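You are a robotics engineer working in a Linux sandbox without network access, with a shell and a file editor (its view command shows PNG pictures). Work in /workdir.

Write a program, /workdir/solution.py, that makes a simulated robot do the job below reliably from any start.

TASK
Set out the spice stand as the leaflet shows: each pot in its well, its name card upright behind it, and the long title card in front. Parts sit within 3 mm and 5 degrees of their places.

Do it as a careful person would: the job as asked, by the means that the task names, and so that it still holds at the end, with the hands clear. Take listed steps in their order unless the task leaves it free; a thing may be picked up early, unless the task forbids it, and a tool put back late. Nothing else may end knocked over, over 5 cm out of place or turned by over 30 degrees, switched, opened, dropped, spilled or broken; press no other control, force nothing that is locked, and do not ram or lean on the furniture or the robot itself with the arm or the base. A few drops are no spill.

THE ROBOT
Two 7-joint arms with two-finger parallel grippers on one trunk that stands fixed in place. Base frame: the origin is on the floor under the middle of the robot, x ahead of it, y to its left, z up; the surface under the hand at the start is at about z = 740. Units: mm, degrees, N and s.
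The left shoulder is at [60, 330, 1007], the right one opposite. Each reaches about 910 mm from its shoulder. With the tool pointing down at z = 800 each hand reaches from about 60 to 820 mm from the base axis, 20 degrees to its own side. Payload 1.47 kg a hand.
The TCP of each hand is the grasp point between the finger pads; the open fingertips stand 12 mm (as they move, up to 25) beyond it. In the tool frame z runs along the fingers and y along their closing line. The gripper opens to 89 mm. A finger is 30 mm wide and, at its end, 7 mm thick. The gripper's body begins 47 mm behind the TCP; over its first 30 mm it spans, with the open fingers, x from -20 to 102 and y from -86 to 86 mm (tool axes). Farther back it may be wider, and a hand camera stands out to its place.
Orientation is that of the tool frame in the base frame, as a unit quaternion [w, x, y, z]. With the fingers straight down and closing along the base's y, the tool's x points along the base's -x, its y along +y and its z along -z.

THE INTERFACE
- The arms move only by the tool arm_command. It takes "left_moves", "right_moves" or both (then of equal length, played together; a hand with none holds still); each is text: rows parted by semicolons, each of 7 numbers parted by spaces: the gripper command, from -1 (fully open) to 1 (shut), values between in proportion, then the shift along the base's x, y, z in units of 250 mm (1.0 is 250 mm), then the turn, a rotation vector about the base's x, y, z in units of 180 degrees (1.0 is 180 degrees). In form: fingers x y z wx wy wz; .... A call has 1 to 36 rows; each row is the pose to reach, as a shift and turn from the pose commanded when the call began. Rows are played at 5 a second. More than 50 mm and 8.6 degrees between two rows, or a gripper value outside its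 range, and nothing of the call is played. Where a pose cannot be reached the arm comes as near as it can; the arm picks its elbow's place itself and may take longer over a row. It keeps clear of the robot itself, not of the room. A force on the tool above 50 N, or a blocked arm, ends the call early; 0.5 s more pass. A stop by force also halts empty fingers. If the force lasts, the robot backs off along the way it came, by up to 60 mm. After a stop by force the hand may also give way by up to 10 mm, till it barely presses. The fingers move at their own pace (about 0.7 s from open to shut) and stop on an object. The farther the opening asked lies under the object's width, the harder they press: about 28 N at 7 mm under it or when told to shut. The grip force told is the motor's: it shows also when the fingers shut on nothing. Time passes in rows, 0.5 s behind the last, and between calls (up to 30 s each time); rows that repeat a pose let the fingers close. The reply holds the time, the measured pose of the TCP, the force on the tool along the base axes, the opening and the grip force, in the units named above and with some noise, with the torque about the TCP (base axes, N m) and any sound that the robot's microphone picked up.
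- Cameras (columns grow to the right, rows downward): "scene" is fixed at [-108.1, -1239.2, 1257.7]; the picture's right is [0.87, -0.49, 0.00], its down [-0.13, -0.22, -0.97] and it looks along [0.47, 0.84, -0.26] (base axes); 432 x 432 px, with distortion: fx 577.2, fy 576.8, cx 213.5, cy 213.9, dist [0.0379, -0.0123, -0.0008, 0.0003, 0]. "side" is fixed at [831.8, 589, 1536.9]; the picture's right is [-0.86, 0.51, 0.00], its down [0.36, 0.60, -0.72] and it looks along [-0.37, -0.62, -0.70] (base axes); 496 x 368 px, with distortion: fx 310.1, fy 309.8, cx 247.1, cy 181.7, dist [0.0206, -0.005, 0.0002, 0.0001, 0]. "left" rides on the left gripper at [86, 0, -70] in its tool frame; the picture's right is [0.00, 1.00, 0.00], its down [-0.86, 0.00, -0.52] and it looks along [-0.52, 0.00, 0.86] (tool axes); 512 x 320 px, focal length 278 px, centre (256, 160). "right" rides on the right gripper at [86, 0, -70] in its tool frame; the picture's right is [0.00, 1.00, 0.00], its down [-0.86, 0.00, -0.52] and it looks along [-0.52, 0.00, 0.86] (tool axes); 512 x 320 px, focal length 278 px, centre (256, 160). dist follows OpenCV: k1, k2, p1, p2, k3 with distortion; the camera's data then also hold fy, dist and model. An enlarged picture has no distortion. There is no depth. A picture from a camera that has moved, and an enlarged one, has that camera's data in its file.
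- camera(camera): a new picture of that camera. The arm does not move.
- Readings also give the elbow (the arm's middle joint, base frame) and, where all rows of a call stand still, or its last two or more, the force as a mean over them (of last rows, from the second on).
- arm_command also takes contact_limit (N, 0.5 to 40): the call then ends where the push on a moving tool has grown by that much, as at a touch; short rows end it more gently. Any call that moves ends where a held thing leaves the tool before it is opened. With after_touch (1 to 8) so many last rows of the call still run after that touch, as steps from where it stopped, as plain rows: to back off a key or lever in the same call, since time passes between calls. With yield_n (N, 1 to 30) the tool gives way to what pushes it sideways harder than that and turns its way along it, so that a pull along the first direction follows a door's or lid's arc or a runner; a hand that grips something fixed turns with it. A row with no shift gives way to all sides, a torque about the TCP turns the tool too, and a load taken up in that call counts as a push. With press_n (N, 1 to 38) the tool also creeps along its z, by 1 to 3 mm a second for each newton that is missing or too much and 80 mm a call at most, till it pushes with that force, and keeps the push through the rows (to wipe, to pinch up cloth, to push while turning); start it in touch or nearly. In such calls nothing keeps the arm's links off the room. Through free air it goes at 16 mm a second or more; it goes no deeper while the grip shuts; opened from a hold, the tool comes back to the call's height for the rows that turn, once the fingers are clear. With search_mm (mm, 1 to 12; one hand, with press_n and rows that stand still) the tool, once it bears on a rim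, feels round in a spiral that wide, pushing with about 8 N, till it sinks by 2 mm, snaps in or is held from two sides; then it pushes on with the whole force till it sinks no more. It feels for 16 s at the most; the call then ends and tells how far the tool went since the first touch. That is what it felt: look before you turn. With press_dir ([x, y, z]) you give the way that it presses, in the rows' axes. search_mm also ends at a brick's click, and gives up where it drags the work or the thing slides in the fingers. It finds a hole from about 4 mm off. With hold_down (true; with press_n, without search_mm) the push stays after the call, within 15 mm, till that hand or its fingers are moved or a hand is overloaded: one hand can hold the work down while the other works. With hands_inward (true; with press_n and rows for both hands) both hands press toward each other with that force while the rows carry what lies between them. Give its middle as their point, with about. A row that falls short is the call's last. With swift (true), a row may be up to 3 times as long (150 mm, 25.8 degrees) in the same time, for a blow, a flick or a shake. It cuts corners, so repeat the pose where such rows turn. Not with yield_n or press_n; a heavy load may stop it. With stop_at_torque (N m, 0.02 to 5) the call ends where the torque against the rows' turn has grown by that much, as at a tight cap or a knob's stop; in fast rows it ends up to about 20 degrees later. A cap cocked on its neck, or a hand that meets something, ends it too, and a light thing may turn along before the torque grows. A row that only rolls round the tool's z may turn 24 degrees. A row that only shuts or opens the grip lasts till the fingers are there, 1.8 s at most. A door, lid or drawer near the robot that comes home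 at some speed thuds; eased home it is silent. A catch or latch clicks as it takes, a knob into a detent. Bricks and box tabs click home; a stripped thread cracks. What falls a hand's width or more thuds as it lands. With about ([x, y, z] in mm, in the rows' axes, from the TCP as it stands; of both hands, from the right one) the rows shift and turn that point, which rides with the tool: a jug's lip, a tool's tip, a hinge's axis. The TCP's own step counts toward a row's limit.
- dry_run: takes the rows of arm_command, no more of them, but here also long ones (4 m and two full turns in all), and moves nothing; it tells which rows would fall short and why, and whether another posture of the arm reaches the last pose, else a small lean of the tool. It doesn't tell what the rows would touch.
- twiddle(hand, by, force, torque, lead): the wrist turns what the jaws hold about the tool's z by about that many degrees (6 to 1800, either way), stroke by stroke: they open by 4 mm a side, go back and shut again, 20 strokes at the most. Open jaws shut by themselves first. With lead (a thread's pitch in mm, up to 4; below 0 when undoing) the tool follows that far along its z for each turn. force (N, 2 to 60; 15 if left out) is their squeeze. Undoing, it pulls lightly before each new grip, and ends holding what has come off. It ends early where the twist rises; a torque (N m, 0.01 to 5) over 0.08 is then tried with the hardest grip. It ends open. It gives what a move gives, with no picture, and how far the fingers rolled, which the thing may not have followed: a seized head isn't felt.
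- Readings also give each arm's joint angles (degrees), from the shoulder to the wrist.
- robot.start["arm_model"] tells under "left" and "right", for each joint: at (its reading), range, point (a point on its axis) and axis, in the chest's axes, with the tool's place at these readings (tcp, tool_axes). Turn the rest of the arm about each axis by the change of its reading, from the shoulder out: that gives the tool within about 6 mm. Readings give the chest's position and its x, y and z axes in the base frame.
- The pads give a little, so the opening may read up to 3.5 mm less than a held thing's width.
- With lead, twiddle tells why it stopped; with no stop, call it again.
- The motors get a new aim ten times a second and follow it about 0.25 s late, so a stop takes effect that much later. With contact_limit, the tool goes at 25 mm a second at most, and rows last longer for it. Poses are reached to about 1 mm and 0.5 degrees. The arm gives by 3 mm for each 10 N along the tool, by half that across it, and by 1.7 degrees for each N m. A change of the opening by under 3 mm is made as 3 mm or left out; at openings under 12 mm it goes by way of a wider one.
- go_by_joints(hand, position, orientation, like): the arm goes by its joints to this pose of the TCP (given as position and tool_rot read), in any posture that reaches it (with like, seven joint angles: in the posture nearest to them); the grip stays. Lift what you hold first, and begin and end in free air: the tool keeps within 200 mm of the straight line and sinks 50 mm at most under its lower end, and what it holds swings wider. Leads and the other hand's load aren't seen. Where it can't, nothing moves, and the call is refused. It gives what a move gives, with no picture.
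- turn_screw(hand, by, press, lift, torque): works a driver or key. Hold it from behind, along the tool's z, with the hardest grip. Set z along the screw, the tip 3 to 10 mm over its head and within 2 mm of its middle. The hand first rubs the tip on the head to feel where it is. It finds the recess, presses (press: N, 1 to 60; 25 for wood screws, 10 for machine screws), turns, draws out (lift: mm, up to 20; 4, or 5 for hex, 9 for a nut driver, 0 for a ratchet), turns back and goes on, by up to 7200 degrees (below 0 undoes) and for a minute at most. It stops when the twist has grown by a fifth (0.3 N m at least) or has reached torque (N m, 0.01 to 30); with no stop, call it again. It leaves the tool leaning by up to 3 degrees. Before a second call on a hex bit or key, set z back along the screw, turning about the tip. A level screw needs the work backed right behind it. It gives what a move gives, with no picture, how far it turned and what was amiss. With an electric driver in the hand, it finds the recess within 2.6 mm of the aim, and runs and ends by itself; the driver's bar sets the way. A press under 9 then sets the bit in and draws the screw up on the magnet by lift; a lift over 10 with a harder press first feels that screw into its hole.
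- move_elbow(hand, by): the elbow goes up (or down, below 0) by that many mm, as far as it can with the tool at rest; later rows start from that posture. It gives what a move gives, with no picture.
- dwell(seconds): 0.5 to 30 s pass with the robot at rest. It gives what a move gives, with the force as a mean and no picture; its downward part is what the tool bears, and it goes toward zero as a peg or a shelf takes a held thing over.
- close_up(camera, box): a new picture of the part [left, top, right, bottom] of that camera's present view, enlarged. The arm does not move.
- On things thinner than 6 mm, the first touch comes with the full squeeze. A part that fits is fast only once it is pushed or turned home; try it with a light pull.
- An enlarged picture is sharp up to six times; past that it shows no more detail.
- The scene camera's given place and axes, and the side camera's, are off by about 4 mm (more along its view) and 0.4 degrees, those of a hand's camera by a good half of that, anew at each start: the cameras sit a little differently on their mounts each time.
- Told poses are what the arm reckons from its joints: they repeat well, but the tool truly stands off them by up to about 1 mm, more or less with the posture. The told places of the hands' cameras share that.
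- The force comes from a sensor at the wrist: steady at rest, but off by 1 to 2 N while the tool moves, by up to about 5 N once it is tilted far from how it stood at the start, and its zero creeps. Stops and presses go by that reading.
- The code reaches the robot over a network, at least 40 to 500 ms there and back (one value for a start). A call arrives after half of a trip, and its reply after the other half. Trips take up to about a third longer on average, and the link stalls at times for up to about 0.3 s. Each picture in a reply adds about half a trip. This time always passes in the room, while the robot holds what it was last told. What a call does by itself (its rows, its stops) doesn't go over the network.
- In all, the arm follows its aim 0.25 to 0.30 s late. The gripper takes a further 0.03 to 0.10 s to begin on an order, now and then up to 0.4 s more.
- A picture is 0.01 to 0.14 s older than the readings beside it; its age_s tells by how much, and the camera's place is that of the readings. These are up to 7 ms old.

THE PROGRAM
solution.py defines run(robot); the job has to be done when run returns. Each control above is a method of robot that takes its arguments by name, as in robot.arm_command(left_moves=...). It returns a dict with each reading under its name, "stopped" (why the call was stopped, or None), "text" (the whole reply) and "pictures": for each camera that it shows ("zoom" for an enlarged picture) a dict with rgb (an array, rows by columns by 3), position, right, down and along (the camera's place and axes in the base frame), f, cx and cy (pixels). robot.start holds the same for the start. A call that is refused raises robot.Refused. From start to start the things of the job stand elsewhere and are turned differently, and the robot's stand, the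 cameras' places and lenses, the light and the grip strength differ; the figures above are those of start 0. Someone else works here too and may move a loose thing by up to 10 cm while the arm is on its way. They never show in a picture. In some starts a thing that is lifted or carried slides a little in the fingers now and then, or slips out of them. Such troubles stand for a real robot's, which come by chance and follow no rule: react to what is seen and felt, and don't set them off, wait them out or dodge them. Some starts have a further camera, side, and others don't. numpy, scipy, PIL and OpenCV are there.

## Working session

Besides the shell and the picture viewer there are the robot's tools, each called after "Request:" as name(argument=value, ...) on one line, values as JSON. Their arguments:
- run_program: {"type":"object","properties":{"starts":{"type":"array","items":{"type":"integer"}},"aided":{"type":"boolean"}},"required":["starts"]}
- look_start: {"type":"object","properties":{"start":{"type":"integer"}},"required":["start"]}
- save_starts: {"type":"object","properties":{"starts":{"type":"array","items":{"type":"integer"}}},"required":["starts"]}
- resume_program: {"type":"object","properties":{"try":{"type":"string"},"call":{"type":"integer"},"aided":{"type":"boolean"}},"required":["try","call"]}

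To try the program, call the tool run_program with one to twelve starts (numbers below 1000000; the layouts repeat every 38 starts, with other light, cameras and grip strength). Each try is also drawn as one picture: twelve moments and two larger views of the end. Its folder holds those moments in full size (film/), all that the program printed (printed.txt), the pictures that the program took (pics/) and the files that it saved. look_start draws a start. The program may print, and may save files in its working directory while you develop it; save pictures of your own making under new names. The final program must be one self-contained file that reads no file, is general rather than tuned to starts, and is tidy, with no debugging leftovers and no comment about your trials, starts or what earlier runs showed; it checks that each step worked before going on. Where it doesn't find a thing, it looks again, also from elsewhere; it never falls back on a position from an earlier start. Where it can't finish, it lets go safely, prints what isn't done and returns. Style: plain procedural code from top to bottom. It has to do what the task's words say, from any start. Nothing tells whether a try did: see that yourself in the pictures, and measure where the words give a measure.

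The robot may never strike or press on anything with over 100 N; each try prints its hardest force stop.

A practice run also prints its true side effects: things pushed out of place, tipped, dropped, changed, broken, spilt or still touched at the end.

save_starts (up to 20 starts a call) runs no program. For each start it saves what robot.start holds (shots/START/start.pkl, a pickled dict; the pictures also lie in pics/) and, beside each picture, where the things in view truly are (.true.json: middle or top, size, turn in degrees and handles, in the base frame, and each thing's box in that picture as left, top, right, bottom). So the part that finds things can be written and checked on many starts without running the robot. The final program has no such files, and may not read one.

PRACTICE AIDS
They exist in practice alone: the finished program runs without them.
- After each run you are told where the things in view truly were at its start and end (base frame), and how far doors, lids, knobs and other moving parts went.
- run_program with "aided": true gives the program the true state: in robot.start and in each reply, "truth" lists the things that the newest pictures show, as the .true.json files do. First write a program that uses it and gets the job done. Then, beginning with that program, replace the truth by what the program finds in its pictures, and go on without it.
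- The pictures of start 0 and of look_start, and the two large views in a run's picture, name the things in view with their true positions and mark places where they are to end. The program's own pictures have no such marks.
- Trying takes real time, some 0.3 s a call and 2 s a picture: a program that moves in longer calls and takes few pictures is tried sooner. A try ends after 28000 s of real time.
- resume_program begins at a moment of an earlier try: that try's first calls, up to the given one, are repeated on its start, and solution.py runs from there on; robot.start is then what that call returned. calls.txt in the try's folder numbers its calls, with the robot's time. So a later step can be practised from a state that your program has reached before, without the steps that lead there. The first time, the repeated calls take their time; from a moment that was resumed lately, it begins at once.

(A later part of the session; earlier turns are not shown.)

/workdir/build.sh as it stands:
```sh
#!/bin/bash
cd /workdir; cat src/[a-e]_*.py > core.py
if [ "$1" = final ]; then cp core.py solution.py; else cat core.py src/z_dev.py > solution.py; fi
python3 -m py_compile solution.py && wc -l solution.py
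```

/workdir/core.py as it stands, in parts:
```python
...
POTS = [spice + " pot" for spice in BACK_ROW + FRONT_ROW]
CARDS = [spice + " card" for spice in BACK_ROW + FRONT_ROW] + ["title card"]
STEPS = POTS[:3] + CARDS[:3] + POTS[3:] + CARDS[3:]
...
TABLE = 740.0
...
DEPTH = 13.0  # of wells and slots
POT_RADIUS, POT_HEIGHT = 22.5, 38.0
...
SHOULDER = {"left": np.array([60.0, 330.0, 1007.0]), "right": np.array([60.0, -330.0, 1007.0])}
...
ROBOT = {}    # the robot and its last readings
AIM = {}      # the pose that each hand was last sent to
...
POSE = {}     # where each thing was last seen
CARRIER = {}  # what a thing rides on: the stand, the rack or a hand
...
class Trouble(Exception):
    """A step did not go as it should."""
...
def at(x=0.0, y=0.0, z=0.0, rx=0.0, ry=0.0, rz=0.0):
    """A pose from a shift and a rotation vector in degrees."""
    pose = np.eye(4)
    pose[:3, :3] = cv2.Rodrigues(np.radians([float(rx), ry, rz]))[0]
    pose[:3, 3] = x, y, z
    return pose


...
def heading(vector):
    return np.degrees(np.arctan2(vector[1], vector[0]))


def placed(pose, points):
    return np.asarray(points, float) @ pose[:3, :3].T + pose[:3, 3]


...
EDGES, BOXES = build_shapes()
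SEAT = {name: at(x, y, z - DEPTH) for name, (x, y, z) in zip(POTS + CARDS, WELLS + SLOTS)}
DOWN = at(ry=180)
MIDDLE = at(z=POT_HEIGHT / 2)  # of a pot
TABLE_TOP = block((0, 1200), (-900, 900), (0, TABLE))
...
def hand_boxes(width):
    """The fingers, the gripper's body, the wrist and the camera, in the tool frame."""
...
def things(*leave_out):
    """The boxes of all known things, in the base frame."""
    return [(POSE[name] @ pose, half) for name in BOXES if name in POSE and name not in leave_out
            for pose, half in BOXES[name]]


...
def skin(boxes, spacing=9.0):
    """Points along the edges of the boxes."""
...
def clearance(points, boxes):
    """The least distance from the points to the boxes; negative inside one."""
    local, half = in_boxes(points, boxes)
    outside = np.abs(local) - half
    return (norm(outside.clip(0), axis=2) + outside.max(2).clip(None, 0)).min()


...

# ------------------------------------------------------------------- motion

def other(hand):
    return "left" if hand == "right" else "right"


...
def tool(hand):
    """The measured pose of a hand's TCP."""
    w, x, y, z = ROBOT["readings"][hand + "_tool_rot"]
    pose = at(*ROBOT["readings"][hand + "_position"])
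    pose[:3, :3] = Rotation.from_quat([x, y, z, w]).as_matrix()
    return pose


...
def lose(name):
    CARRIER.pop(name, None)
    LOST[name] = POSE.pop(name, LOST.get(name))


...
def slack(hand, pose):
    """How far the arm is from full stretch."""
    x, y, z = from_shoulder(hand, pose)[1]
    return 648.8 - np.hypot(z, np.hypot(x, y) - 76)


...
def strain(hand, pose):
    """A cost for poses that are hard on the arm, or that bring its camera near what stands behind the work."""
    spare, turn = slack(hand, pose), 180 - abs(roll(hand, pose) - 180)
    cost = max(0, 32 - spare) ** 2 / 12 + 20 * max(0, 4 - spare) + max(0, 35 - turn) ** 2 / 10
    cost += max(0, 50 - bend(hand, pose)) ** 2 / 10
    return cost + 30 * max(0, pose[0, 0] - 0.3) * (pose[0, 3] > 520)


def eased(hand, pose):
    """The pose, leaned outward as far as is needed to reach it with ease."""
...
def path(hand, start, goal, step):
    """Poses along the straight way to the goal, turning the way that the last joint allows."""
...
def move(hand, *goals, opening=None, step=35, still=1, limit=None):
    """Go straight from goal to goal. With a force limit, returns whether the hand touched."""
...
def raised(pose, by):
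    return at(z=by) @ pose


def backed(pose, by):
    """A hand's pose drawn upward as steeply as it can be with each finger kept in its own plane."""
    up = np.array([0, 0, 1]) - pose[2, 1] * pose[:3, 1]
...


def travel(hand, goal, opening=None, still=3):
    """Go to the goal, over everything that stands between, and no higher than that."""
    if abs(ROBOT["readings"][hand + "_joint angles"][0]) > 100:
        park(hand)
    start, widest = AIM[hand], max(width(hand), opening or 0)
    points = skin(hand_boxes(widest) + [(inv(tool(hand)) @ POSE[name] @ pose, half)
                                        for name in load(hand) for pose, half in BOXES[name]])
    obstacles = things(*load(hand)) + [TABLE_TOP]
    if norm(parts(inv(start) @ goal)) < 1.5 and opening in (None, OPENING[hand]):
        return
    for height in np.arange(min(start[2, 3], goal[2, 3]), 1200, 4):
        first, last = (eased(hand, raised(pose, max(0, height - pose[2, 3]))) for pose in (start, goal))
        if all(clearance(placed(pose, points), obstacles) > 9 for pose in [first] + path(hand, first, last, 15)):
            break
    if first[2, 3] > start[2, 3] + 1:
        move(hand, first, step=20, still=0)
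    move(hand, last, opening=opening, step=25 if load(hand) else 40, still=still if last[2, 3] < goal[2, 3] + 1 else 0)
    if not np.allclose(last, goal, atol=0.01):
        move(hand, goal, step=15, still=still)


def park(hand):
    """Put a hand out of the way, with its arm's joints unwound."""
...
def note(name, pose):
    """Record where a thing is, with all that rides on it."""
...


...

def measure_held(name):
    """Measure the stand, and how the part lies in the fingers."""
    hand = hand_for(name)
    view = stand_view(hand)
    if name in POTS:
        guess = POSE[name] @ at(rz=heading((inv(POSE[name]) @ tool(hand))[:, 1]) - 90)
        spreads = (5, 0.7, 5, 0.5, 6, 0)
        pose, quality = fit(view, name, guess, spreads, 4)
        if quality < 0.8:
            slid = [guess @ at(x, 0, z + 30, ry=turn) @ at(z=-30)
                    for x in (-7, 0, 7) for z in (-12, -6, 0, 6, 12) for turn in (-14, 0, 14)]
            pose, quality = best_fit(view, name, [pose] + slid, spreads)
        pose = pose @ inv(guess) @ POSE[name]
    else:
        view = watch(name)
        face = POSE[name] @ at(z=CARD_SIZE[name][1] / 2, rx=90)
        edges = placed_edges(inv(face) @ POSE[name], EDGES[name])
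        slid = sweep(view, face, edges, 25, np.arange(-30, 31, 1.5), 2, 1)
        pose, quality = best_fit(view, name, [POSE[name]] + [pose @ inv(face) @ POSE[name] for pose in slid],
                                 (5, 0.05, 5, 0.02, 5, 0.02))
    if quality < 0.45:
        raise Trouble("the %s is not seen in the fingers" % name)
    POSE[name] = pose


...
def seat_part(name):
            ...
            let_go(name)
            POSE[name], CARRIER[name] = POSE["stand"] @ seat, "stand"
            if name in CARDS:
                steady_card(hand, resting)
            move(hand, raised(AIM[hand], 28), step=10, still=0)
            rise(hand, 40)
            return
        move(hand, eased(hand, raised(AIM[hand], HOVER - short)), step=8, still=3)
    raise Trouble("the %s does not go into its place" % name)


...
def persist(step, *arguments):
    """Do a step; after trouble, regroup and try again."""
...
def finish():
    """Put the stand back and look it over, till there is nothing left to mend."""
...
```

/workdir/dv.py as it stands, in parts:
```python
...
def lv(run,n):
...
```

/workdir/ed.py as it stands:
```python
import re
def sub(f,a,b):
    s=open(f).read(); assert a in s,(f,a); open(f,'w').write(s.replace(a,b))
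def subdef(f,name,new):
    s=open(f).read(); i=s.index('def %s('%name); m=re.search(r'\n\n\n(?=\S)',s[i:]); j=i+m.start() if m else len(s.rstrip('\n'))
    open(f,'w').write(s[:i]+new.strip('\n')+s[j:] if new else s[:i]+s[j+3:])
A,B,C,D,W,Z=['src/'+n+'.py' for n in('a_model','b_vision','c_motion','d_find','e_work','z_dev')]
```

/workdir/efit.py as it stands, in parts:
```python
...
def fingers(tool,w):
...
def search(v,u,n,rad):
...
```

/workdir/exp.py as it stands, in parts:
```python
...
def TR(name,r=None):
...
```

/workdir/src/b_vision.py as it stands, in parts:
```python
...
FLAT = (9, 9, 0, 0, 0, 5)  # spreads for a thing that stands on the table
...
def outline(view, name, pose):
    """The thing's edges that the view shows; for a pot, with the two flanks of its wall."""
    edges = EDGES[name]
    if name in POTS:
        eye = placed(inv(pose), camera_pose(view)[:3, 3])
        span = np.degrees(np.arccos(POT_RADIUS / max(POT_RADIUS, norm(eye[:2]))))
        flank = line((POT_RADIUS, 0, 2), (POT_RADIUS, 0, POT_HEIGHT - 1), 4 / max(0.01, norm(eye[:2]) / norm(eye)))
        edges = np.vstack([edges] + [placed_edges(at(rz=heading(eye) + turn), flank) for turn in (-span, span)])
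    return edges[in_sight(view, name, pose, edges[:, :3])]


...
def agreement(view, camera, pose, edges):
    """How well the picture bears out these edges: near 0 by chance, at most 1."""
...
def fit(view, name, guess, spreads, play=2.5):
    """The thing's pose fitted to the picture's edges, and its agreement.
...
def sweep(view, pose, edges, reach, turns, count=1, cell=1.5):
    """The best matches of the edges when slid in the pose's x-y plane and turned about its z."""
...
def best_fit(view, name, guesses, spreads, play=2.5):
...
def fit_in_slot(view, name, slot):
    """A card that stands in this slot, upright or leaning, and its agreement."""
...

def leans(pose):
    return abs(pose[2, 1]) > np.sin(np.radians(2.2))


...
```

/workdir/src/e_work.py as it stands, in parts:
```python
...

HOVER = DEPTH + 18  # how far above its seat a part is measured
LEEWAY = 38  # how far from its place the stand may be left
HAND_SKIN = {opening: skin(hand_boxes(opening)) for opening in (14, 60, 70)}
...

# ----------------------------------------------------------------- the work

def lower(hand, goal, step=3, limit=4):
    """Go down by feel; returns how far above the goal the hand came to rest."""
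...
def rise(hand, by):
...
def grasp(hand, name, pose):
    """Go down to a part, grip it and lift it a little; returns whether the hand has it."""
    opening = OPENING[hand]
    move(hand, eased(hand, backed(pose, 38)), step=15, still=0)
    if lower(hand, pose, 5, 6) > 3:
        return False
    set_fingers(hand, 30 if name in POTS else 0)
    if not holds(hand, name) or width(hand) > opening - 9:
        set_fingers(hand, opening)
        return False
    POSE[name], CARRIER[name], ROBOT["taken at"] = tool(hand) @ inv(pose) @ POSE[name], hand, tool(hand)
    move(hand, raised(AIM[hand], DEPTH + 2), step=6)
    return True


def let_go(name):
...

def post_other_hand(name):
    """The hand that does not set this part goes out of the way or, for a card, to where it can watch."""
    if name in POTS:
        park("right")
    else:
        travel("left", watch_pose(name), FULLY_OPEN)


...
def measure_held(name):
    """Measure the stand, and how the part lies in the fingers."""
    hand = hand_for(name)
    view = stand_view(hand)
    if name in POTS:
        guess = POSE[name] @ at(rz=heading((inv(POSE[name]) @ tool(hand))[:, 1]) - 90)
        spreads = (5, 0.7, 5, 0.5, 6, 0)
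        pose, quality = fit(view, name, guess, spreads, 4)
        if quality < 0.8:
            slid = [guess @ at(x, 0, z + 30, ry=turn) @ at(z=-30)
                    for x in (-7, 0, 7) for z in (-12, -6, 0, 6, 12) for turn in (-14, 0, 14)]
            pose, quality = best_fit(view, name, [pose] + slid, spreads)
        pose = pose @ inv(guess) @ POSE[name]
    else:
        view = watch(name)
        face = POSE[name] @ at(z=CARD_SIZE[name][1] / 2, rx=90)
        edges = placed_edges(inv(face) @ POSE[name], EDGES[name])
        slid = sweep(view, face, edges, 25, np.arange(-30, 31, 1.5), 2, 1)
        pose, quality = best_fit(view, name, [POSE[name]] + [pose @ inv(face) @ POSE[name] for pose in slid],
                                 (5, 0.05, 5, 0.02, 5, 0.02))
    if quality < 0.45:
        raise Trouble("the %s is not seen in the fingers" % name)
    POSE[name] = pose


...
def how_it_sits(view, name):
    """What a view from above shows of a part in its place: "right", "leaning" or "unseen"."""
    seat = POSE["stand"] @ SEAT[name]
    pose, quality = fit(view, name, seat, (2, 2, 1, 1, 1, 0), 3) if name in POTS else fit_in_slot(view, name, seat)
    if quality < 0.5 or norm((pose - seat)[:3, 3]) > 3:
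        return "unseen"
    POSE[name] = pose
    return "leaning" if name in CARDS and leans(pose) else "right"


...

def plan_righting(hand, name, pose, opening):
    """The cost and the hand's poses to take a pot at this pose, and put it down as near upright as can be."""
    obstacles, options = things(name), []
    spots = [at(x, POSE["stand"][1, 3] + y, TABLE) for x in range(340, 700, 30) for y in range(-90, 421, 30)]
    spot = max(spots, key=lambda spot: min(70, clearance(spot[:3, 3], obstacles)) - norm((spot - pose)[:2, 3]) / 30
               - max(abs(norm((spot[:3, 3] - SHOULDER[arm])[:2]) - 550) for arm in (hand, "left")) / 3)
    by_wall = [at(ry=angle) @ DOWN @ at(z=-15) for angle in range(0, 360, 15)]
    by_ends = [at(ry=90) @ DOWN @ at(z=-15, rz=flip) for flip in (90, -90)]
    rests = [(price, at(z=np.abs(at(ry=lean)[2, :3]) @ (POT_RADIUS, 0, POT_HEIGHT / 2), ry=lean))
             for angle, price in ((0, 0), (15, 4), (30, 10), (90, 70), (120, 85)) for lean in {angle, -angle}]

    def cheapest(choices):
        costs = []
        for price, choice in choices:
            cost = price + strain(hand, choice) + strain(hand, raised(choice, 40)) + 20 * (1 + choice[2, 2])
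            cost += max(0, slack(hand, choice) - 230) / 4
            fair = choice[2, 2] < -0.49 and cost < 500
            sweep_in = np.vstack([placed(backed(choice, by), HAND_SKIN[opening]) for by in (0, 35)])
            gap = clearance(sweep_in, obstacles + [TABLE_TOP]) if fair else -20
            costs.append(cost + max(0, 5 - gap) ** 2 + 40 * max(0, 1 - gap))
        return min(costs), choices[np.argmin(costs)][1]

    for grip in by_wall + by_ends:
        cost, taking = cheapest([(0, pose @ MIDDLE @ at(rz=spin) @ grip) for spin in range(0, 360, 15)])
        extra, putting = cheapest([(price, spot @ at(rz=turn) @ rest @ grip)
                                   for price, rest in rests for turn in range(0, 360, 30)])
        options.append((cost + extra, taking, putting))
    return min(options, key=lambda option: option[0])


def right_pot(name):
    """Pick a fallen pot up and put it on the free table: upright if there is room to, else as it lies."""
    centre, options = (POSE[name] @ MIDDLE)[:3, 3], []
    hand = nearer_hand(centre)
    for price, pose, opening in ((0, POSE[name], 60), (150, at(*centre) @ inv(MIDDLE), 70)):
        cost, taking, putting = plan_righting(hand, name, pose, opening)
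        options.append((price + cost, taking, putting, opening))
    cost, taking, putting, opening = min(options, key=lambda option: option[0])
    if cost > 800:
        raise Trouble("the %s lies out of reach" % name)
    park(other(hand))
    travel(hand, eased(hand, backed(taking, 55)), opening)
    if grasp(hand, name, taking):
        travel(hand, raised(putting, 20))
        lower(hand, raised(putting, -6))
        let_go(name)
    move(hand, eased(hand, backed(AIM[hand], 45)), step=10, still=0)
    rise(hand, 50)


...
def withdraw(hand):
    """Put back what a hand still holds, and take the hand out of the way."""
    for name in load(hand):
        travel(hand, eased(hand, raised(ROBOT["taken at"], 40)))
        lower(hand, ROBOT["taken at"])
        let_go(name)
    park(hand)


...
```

View /workdir/v/a.png

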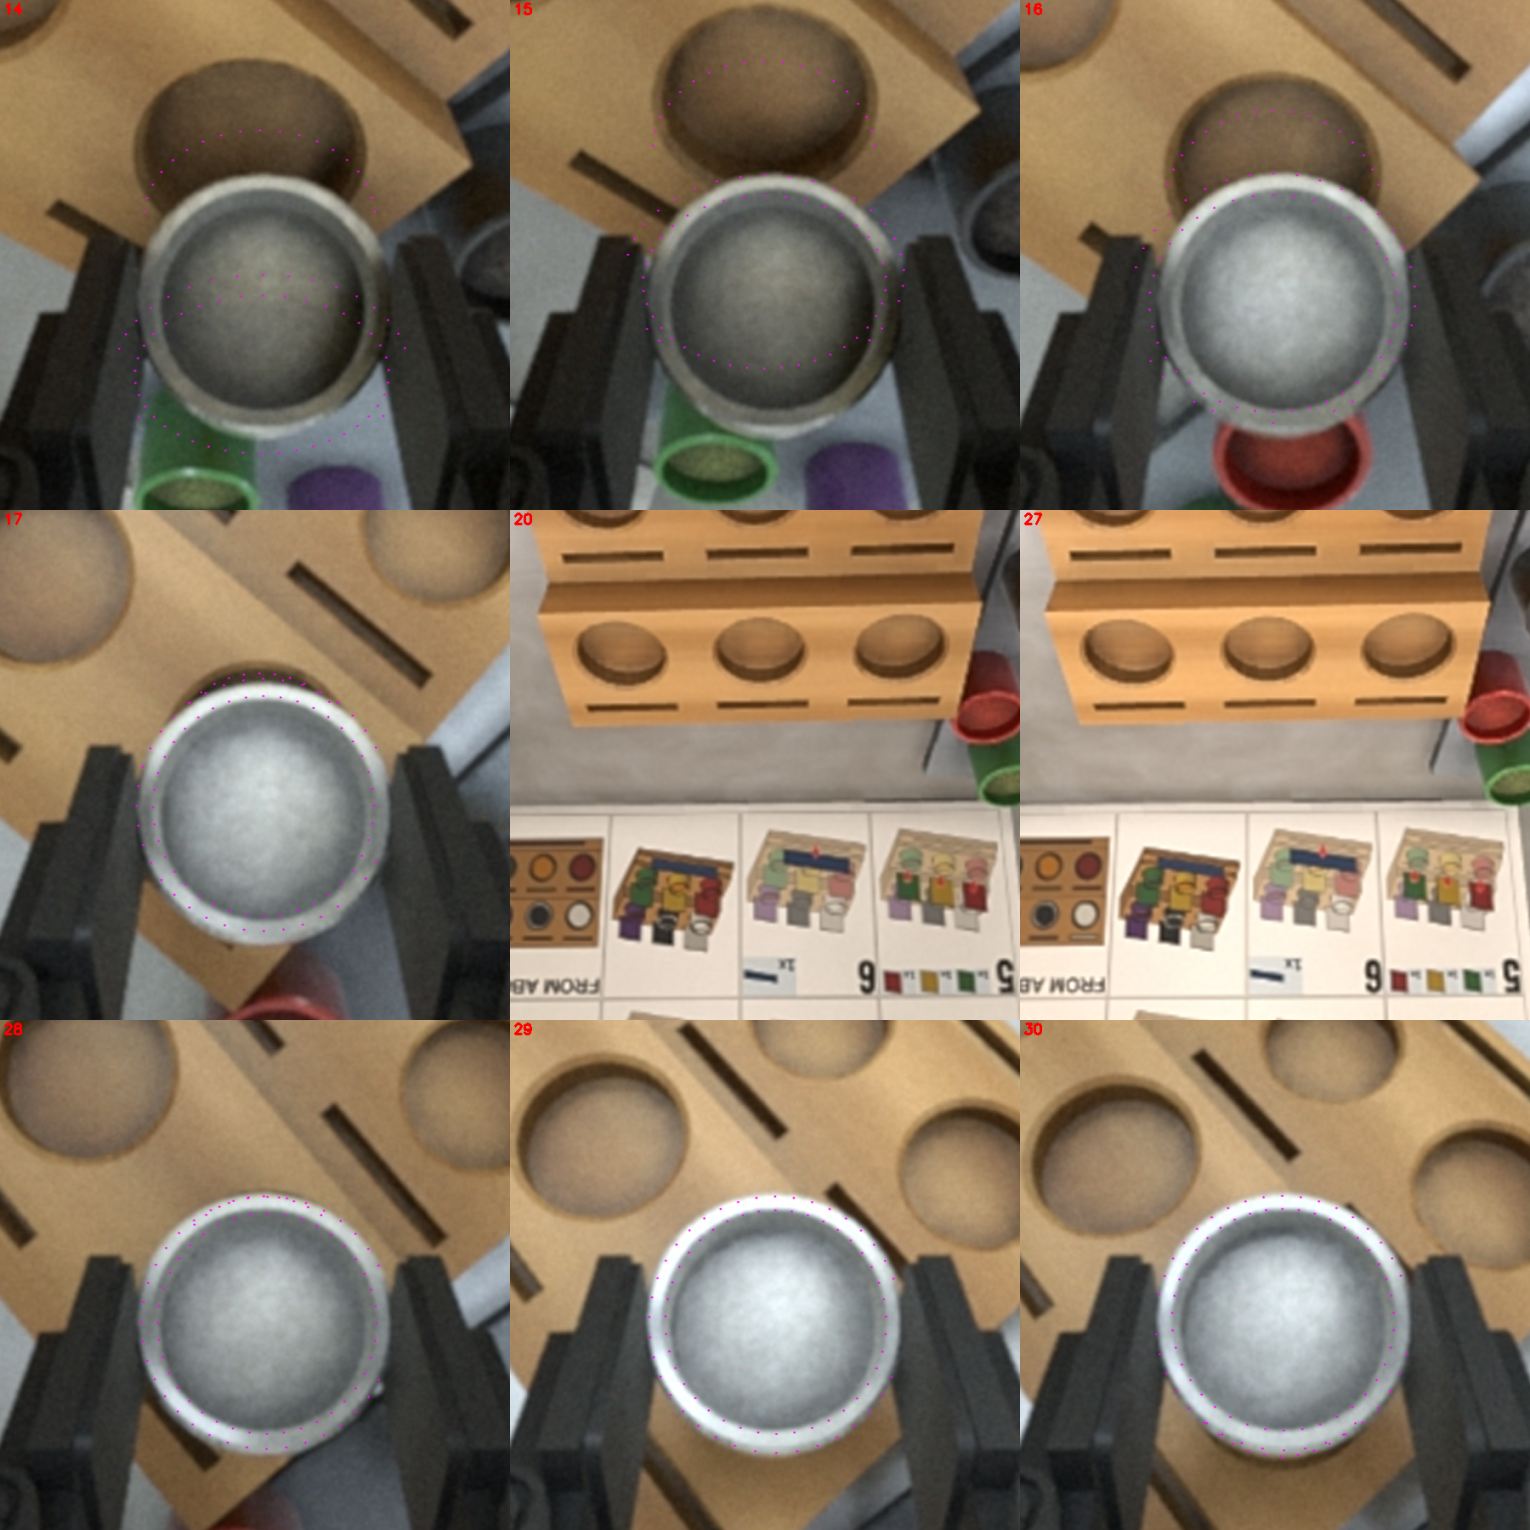

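```bash
cd /workdir && cp -r src src_v3 && cat > t15.py <<'E'
from dv import *
import re,glob,os
from multiprocessing import Pool
def job(a):
    run,n,name,tilt=a
    v=lv(run,n)
    guesses=[POSE['stand']]+sweep(v,POSE['stand'],EDGES['stand'],10,(-2,0,2))
    S,q=best_fit(v,'stand',guesses,FLAT); note('stand',S)
    seat=POSE['stand']@SEAT[name]
    p,q=fit(v,name,seat,(2,2,1,1,1,0),3)
    g=[seat@at(rz=t)@at(z=4+19,ry=18)@at(z=-19) for t in range(0,360,45)]
    p2,q2=best_fit(v,name,g,(3,3,2,4,4,0),3)
    return run,n,name,tilt,q,q2,np.degrees(np.arccos(p2[2,2])),(inv(seat)@p2@MIDDLE)[:3,3]-(0,0,19)
J=[]
for d in sorted(glob.glob('runs/036_*')+glob.glob('runs/045_*')):
    for l in open(d+'/log.txt'):
        m=re.search(r'SITS v(\d+) (\w+ pot) \w+.*TRUE tilt (\d+)',l)
        if m: J.append((os.path.basename(d),int(m[1]),m[2],int(m[3])))
print(len(J),os.cpu_count())
with Pool(8) as P: R=P.map(job,J)
pickle.dump(R,open('v/sits.pkl','wb'))
for r in sorted(R,key=lambda r:r[4]-r[5])[:14]: print(r[:4],'%.2f %.2f tilt %.0f'%r[4:7],r[7])
print()
for r in sorted(R,key=lambda r:r[4])[:10]: print(r[:4],'%.2f %.2f tilt %.0f'%r[4:7],r[7])
E
time python3 t15.py
```

```text
278 2
('045_start23', 93, 'sumac pot', 21) 0.72 0.95 tilt 20 [ 0.13 -0.5   3.84]
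('045_start23', 100, 'sumac pot', 21) 0.70 0.93 tilt 17 [ 1.87 -0.17  2.43]
('036_start16', 59, 'oregano pot', 0) 0.93 0.89 tilt 17 [1.28 0.01 4.88]
('036_start4', 58, 'oregano pot', 0) 0.93 0.87 tilt 16 [1.01 0.53 3.91]
('045_start23', 100, 'salt pot', 0) 0.94 0.88 tilt 15 [-0.36 -0.6   2.99]
('045_start35', 57, 'oregano pot', 0) 0.94 0.88 tilt 17 [1.12 0.33 4.87]
('045_start23', 93, 'oregano pot', 0) 0.94 0.87 tilt 16 [ 0.79 -0.02  4.46]
('045_start37', 61, 'paprika pot', 0) 0.93 0.86 tilt 17 [-1.05  0.61  4.06]
('036_start4', 58, 'paprika pot', 0) 0.93 0.85 tilt 17 [-1.11  0.31  4.16]
('045_start37', 61, 'oregano pot', 0) 0.93 0.85 tilt 17 [0.95 0.74 4.2 ]
('045_start29', 60, 'oregano pot', 0) 0.94 0.86 tilt 16 [0.93 0.05 3.84]
('036_start13', 55, 'paprika pot', 0) 0.92 0.84 tilt 16 [-1.3   0.36  3.86]
('045_start27', 55, 'paprika pot', 0) 0.93 0.84 tilt 17 [-1.03  0.14  4.34]
('045_start23', 100, 'paprika pot', 0) 0.92 0.83 tilt 18 [-1.21  0.33  4.27]

('045_start23', 100, 'sumac pot', 21) 0.70 0.93 tilt 17 [ 1.87 -0.17  2.43]
('045_start23', 93, 'sumac pot', 21) 0.72 0.95 tilt 20 [ 0.13 -0.5   3.84]
('045_start23', 100, 'pepper pot', 0) 0.77 0.66 tilt 13 [0.04 1.11 2.82]
('045_start38', 59, 'pepper pot', 0) 0.78 0.66 tilt 15 [0.03 1.27 2.86]
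('036_start33', 64, 'pepper pot', 0) 0.80 0.63 tilt 16 [ 0.16 -0.81  2.88]
('045_start27', 55, 'pepper pot', 0) 0.81 0.66 tilt 13 [ 0.39 -0.25  2.21]
('036_start16', 59, 'pepper pot', 0) 0.82 0.64 tilt 14 [-0.27 -0.07  2.73]
('036_start15', 19, 'pepper pot', 0) 0.83 0.69 tilt 12 [1.48 0.16 2.04]
('045_start35', 57, 'pepper pot', 0) 0.84 0.64 tilt 15 [0.3  0.19 3.09]
('036_start14', 62, 'pepper pot', 0) 0.85 0.70 tilt 15 [ 0.27 -0.68  2.3 ]
real	0m29.112s
user	0m53.176s
sys	0m4.136s
```

```bash
cd /workdir && cat > p5.py <<'E'
from ed import *
sub(B,'''def leans(pose):''','''def fit_in_well(view, name, well):
    """A pot that stands in this well, upright or jammed askew, and its agreement."""
    askew = [well @ at(z=4, rz=turn) @ MIDDLE @ at(ry=18) @ inv(MIDDLE) for turn in range(0, 360, 45)]
    fits = [fit(view, name, well, (2, 2, 1, 1, 1, 0), 3), best_fit(view, name, askew, (3, 3, 2, 4, 4, 0), 3)]
    return max(fits, key=lambda result: result[1])


def leans(pose):''')
sub(W,'''    pose, quality = fit(view, name, seat, (2, 2, 1, 1, 1, 0), 3) if name in POTS else fit_in_slot(view, name, seat)
''','''    pose, quality = (fit_in_well if name in POTS else fit_in_slot)(view, name, seat)
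''')
sub(C,'''    points = skin(hand_boxes(widest) + [(inv(tool(hand)) @ POSE[name] @ pose, half)
                                        for name in load(hand) for pose, half in BOXES[name]])
''','''    carried = [(inv(tool(hand)) @ raised(POSE[name], -sag) @ pose, half)
               for name in load(hand) for pose, half in BOXES[name] for sag in (0, SAG)]
    points = skin(hand_boxes(widest) + carried)
''')
sub(C,'''# ------------------------------------------------------------------- motion
''','''# ------------------------------------------------------------------- motion

SAG = 20  # room kept under a carried part, which may slide down in the fingers

''')
sub(W,"HOVER = DEPTH + 18  #","HOVER = DEPTH + SAG + 3  #")
sub(W,"for turn in (-14, 0, 14)]","for turn in range(-42, 43, 14)]")
subdef(W,'plan_righting','''
def cheapest(hand, name, opening, choices):
    """Of these priced poses of a hand at a pot, the cost and the pose of the one with most ease and room."""
    obstacles, options = things(name) + [TABLE_TOP], []
    for price, pose in choices:
        cost = price + strain(hand, pose) + strain(hand, raised(pose, 40)) + 20 * (1 + pose[2, 2])
        cost += max(0, slack(hand, pose) - 230) / 4
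        gap = -20
        if pose[2, 2] < -0.49 and cost < 500:
            gap = min(clearance(placed(backed(pose, by), HAND_SKIN[opening]), obstacles) for by in (0, 35))
        options.append((cost + max(0, 5 - gap) ** 2 + 40 * max(0, 1 - gap), pose))
    return min(options, key=lambda option: option[0])


def free_spot(hand, name):
    """A clear place on the table near a pot, in easy reach of this hand and the left one."""
    obstacles, options = things(name), []
    for x, y in itertools.product(range(340, 700, 30), range(-90, 421, 30)):
        spot = at(x, POSE["stand"][1, 3] + y, TABLE)
        reach = max(abs(norm((spot[:3, 3] - SHOULDER[arm])[:2]) - 550) for arm in (hand, "left"))
        room = min(70, clearance(spot[:3, 3], obstacles))
        options.append((reach / 3 + norm((spot - POSE[name])[:2, 3]) / 30 - room, spot))
    return min(options, key=lambda option: option[0])[1]


def plan_put_down(hand, name, spot, grip, opening):
    """The cost and the hand's pose to put a pot down as near upright as can be; grip is taken from its middle."""
    choices = []
    for angle, price in ((0, 0), (15, 4), (30, 10), (90, 70), (120, 85)):
        for lean, turn in itertools.product({angle, -angle}, range(0, 360, 30)):
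            height = np.abs(at(ry=lean)[2, :3]) @ (POT_RADIUS, 0, POT_HEIGHT / 2)
            choices.append((price, spot @ at(rz=turn) @ at(z=height, ry=lean) @ grip))
    return cheapest(hand, name, opening, choices)


def plan_righting(hand, name, pose, opening):
    """The cost and the hand's poses to take a pot at this pose, and to put it down on the free table."""
    by_wall = [at(ry=angle) @ DOWN @ at(z=-15) for angle in range(0, 360, 15)]
    by_ends = [at(ry=90) @ DOWN @ at(z=-15, rz=flip) for flip in (90, -90)]
    spot, options = free_spot(hand, name), []
    for grip in by_wall + by_ends:
        choices = [(0, pose @ MIDDLE @ at(rz=spin) @ grip) for spin in range(0, 360, 15)]
        cost, taking = cheapest(hand, name, opening, choices)
        extra, putting = plan_put_down(hand, name, spot, grip, opening)
        options.append((cost + extra, taking, putting))
    return min(options, key=lambda option: option[0])
''')
# move the planning helpers to the planning section
s=open(W).read()
i=s.index('def cheapest('); j=s.index('def right_pot(')
blk=s[i:j]; s=s[:i]+s[j:]
k=s.index('# ----------------------------------------------------------------- the work')
s=s[:k]+blk+s[k:]
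open(W,'w').write(s)
sub(W,'''    if grasp(hand, name, taking):
        travel(hand, raised(putting, 20))
        lower(hand, raised(putting, -6))
        let_go(name)
    move(hand, eased(hand, backed(AIM[hand], 45)), step=10, still=0)
    rise(hand, 50)
''','''    if grasp(hand, name, taking):
        put_down(hand, name, putting)
    else:
        back_off(hand)
''')
sub(W,'''def post_other_hand(name):''','''def back_off(hand):
    move(hand, eased(hand, backed(AIM[hand], 45)), step=10, still=0)
    rise(hand, 50)


def put_down(hand, name, pose=None):
    """Lower a held part by feel and let it go: a pot on the free table, a card where it was taken from."""
    if name in CARDS:
        pose = ROBOT["taken from"] @ inv(POSE[name]) @ tool(hand)
    elif pose is None:
        grip = inv(POSE[name] @ MIDDLE) @ tool(hand)
        grip = at(rz=90 - heading(grip[:, 1])) @ grip
        pose = plan_put_down(hand, name, free_spot(hand, name), grip, 60)[1]
    travel(hand, eased(hand, raised(pose, HOVER)))
    lower(hand, raised(pose, -6))
    let_go(name)
    lose(name)
    back_off(hand)


def post_other_hand(name):''')
sub(W,'''    POSE[name], CARRIER[name], ROBOT["taken at"] = tool(hand) @ inv(pose) @ POSE[name], hand, tool(hand)
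''','''    ROBOT["taken from"] = POSE[name] = tool(hand) @ inv(pose) @ POSE[name]
    CARRIER[name] = hand
''')
sub(W,'''    for name in load(hand):
        travel(hand, eased(hand, raised(ROBOT["taken at"], 40)))
        lower(hand, ROBOT["taken at"])
        let_go(name)
    park(hand)''','''    for name in load(hand):
        put_down(hand, name)
    park(hand)''')
sub(W,"Put back what a hand still holds","Put down what a hand still holds")
E
python3 p5.py; grep -n "def seat_part" -A32 src/e_work.py | head -5
```

```text
367:def seat_part(name):
368-    """Bring the held part over its place, set it in and let go."""
369-    hand = hand_for(name)
370-    post_other_hand(name)
371-    _, seat = plan_seat(name, POSE["stand"], inv(POSE[name]) @ tool(hand), things(name))
```

```bash
cd /workdir && cat > p6.py <<'E'
from ed import *
sub(W,'''    """Measure the stand, and how the part lies in the fingers."""''','''    """Measure the stand, and how the part lies in the fingers; returns whether it can be seated so."""''')
sub(W,'''    if quality < 0.45:
        raise Trouble("the %s is not seen in the fingers" % name)
    POSE[name] = pose
''','''    if quality < (0.6 if name in POTS else 0.45):
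        return False
    POSE[name] = pose
    return name in CARDS or -pose[:3, 2] @ tool(hand)[:3, 2] > np.cos(np.radians(30))
''')
sub(W,'''        measure_held(name)
        change''','''        if not measure_held(name):
            break
        change''')
sub(W,'''    raise Trouble("the %s does not go into its place" % name)''','''    if name in POTS:
        put_down(hand, name)
    raise Trouble("the %s could not be seated as it lay in the fingers" % name)''')
E
python3 p6.py; ./build.sh; for d in runs/036_* runs/045_*; do grep -B1 -E "HELD [a-z]+ pot" $d/log.txt | grep "fit v" | awk '{print $NF}' | sort | head -2 | tr '\n' ' '; done; echo; for d in runs/036_* runs/045_*; do grep -B1 -E "HELD [a-z]+ card" $d/log.txt | grep "fit v" | awk '{print $NF}' | sort | head -2 | tr '\n' ' '; done; echo; grep -n -E "^ *(84[0-9]|83[0-9]|13[0-1])\.|t=" runs/045_start23/calls.txt | head -20; head -3 runs/045_start23/calls.txt | cut -c1-200
```

```text
1531 solution.py
0.66 0.72 0.73 0.73 0.80 0.81 0.69 0.75 0.65 0.66 0.81 0.82 0.79 0.80 0.77 0.87 0.80 0.84 0.72 0.74 0.78 0.81 0.73 0.75 0.75 0.79 0.45 0.53 0.77 0.80 0.75 0.80 0.82 0.83 0.66 0.72 0.77 0.83 0.62 0.77 0.79 0.81 0.75 0.78 0.64 0.73 0.72 0.78 
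0.66 0.75 0.68 0.80 0.75 0.81 0.73 0.86 0.48 0.83 0.74 0.81 0.66 0.79 0.75 0.78 0.66 0.73 0.69 0.89 0.73 0.89 0.68 0.86 0.79 0.86 0.68 0.85 0.70 0.89 0.69 0.81 0.70 0.70 0.69 0.84 0.67 0.83 0.73 0.75 0.80 0.88 0.75 0.84 0.70 0.73 0.81 0.86 
1 6.0 s go_by_joints
2 12.0 s go_by_joints
3 15.8 s arm_command
```

```bash
cd /workdir && python3 - <<'E'
from ed import *
sub(W,"if quality < (0.6 if name in POTS else 0.45):","if quality < 0.45:")
E
./build.sh; grep -n -E " (12[6-9]|13[01]|83[3-9]|84[0-3])\.[0-9] s" runs/045_start23/calls.txt; cat > x11.py <<'E'
def run(robot):
    restore(robot); ROBOT["home"]=POSE["stand"]; ROBOT["taken from"]=at(678,253,752)
    persist(set_part,"salt pot")
    print("done",[ (n,TR(n).get("centre"),TR(n).get("tilt")) for n in ("salt pot",)])
E
python3 exp.py 045_start23 14 x11.py dev
```

```text
1531 solution.py
42:42 126.3 s arm_command
43:43 127.7 s arm_command
44:44 130.6 s arm_command
45:45 130.8 s camera
408:408 833.8 s arm_command
409:409 834.0 s camera
410:410 835.2 s arm_command
411:411 838.4 s go_by_joints
412:412 842.4 s arm_command
413:413 842.6 s camera
```

Request:
resume_program(try="045_start23", call=45, aided=true)

```text
start 23: the program ran to its end; ended at 209 s after 39 calls; force stops 0; side effects: none; picture: runs/046_start23/film.png
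truly, at the start (base frame, mm): spice stand middle [670.0, -40.0, 768.0], turned -89.0 degrees; paprika pot middle [673.0, 170.0, 771.0], turned -94.0 degrees; paprika name card middle [763.0, -371.0, 785.0], turned -81.0 degrees; turmeric pot middle [599.0, 257.0, 771.0], turned -94.0 degrees; turmeric name card middle [740.0, -229.0, 785.0], turned -81.0 degrees; oregano pot middle [753.0, 165.0, 771.0], turned -94.0 degrees; oregano name card middle [661.0, -242.0, 785.0], turned -81.0 degrees; salt pot middle [678.0, 252.0, 771.0], turned -94.0 degrees; salt name card middle [684.0, -384.0, 785.0], turned -81.0 degrees; pepper pot middle [605.0, 155.0, 771.0], turned 109.0 degrees; pepper name card middle [752.0, -300.0, 785.0], turned -81.0 degrees; sumac pot middle [758.0, 247.0, 771.0], turned -94.0 degrees; sumac name card middle [673.0, -313.0, 785.0], turned -81.0 degrees; long title card middle [594.0, -325.0, 771.0], turned -81.0 degrees; red lead middle [606.0, -560.0, 743.0]; blue lead middle [606.0, -710.0, 743.0]
truly, at the end (base frame, mm): spice stand middle [585.0, -2.0, 768.0], turned -88.0 degrees; paprika pot middle [685.0, 135.0, 771.0], turned -93.0 degrees; paprika name card middle [763.0, -371.0, 785.0], turned -81.0 degrees; turmeric pot middle [599.0, 257.0, 771.0], turned -94.0 degrees; turmeric name card middle [740.0, -229.0, 785.0], turned -81.0 degrees; oregano pot middle [753.0, 165.0, 771.0], turned -94.0 degrees; oregano name card middle [661.0, -242.0, 785.0], turned -81.0 degrees; salt pot middle [624.0, 73.0, 802.0], turned -123.0 degrees; salt name card middle [684.0, -384.0, 785.0], turned -81.0 degrees; pepper pot middle [604.0, 155.0, 771.0], turned 109.0 degrees; pepper name card middle [752.0, -300.0, 785.0], turned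 -81.0 degrees; sumac pot middle [758.0, 247.0, 771.0], turned -94.0 degrees; sumac name card middle [673.0, -313.0, 785.0], turned -81.0 degrees; long title card middle [594.0, -325.0, 771.0], turned -81.0 degrees; grey pot board middle [676.0, 211.0, 746.0], turned -94.0 degrees; red lead middle [606.0, -560.0, 743.0]
Trouble: the salt pot could not be seated as it lay in the fingers.
done [('salt pot', [624.0, 73.0, 802.0], 0)]
```

```bash
cd /workdir && cat > x11.py <<'E'
def run(robot):
    restore(robot); ROBOT["home"]=POSE["stand"]
    finish()
    print("done",[ (n,TR(n).get("centre"),TR(n).get("tilt")) for n in STEPS])
E
python3 exp.py 045_start23 93 x11.py dev
```

```text
(no output)
```

Request:
resume_program(try="045_start23", call=413, aided=true)

```text
start 23: the program ran to its end; ended at 1112 s after 117 calls; force stops 0; side effects: none; picture: runs/047_start23/film.png
truly, at the start (base frame, mm): spice stand middle [670.0, -40.0, 768.0], turned -89.0 degrees; paprika pot middle [673.0, 170.0, 771.0], turned -94.0 degrees; paprika name card middle [763.0, -371.0, 785.0], turned -81.0 degrees; turmeric pot middle [599.0, 257.0, 771.0], turned -94.0 degrees; turmeric name card middle [740.0, -229.0, 785.0], turned -81.0 degrees; oregano pot middle [753.0, 165.0, 771.0], turned -94.0 degrees; oregano name card middle [661.0, -242.0, 785.0], turned -81.0 degrees; salt pot middle [678.0, 252.0, 771.0], turned -94.0 degrees; salt name card middle [684.0, -384.0, 785.0], turned -81.0 degrees; pepper pot middle [605.0, 155.0, 771.0], turned 109.0 degrees; pepper name card middle [752.0, -300.0, 785.0], turned -81.0 degrees; sumac pot middle [758.0, 247.0, 771.0], turned -94.0 degrees; sumac name card middle [673.0, -313.0, 785.0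], turned -81.0 degrees; long title card middle [594.0, -325.0, 771.0], turned -81.0 degrees; red lead middle [606.0, -560.0, 743.0]; blue lead middle [606.0, -710.0, 743.0]
truly, at the end (base frame, mm): spice stand middle [585.0, -2.0, 768.0], turned -88.0 degrees; paprika pot middle [540.0, 70.0, 776.0], turned -80.0 degrees; paprika name card middle [578.0, 72.0, 790.0], turned -88.0 degrees; turmeric pot middle [542.0, -3.0, 776.0], turned -124.0 degrees; turmeric name card middle [581.0, -3.0, 790.0], turned -88.0 degrees; oregano pot middle [544.0, -77.0, 776.0], turned -82.0 degrees; oregano name card middle [583.0, -76.0, 790.0], turned -89.0 degrees; salt pot middle [625.0, 74.0, 802.0], turned -98.0 degrees; salt name card middle [663.0, 74.0, 816.0], turned -88.0 degrees; pepper pot middle [627.0, -2.0, 802.0], turned 89.0 degrees; pepper name card middle [666.0, 0.0, 816.0], turned -88.0 degrees; sumac pot middle [629.0, -75.0, 802.0], turned -122.0 degrees; sumac name card middle [669.0, -73.0, 816.0], turned -88.0 degrees; long title card middle [498.0, -5.0, 765.0], turned -88.0 degrees; red lead middle [606.0, -560.0, 743.0]; red plug middle [715.0, -523.0, 747.0], turned -90.0 degrees
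Trouble: the right arm was stopped: it fell short.
done [('salt pot', [625.0, 74.0, 802.0], 0), ('pepper pot', [627.0, -2.0, 802.0], 0), ('sumac pot', [629.0, -75.0, 802.0], 0), ('salt card', [663.0, 74.0, 816.0], 0), ('pepper card', [666.0, 0.0, 816.0], 0), ('sumac card', [669.0, -73.0, 816.0], 0), ('paprika pot', [540.0, 70.0, 776.0], 0), ('turmeric pot', [542.0, -3.0, 776.0], 0), ('oregano pot', [544.0, -77.0, 776.0], 0), ('paprika card', [578.0, 72.0, 790.0], 0), ('turmeric card', [581.0, -3.0, 790.0], 0), ('oregano card', [583.0, -76.0, 790.0], 0), ('title card', [498.0, -5.0, 765.0], 0)]
```

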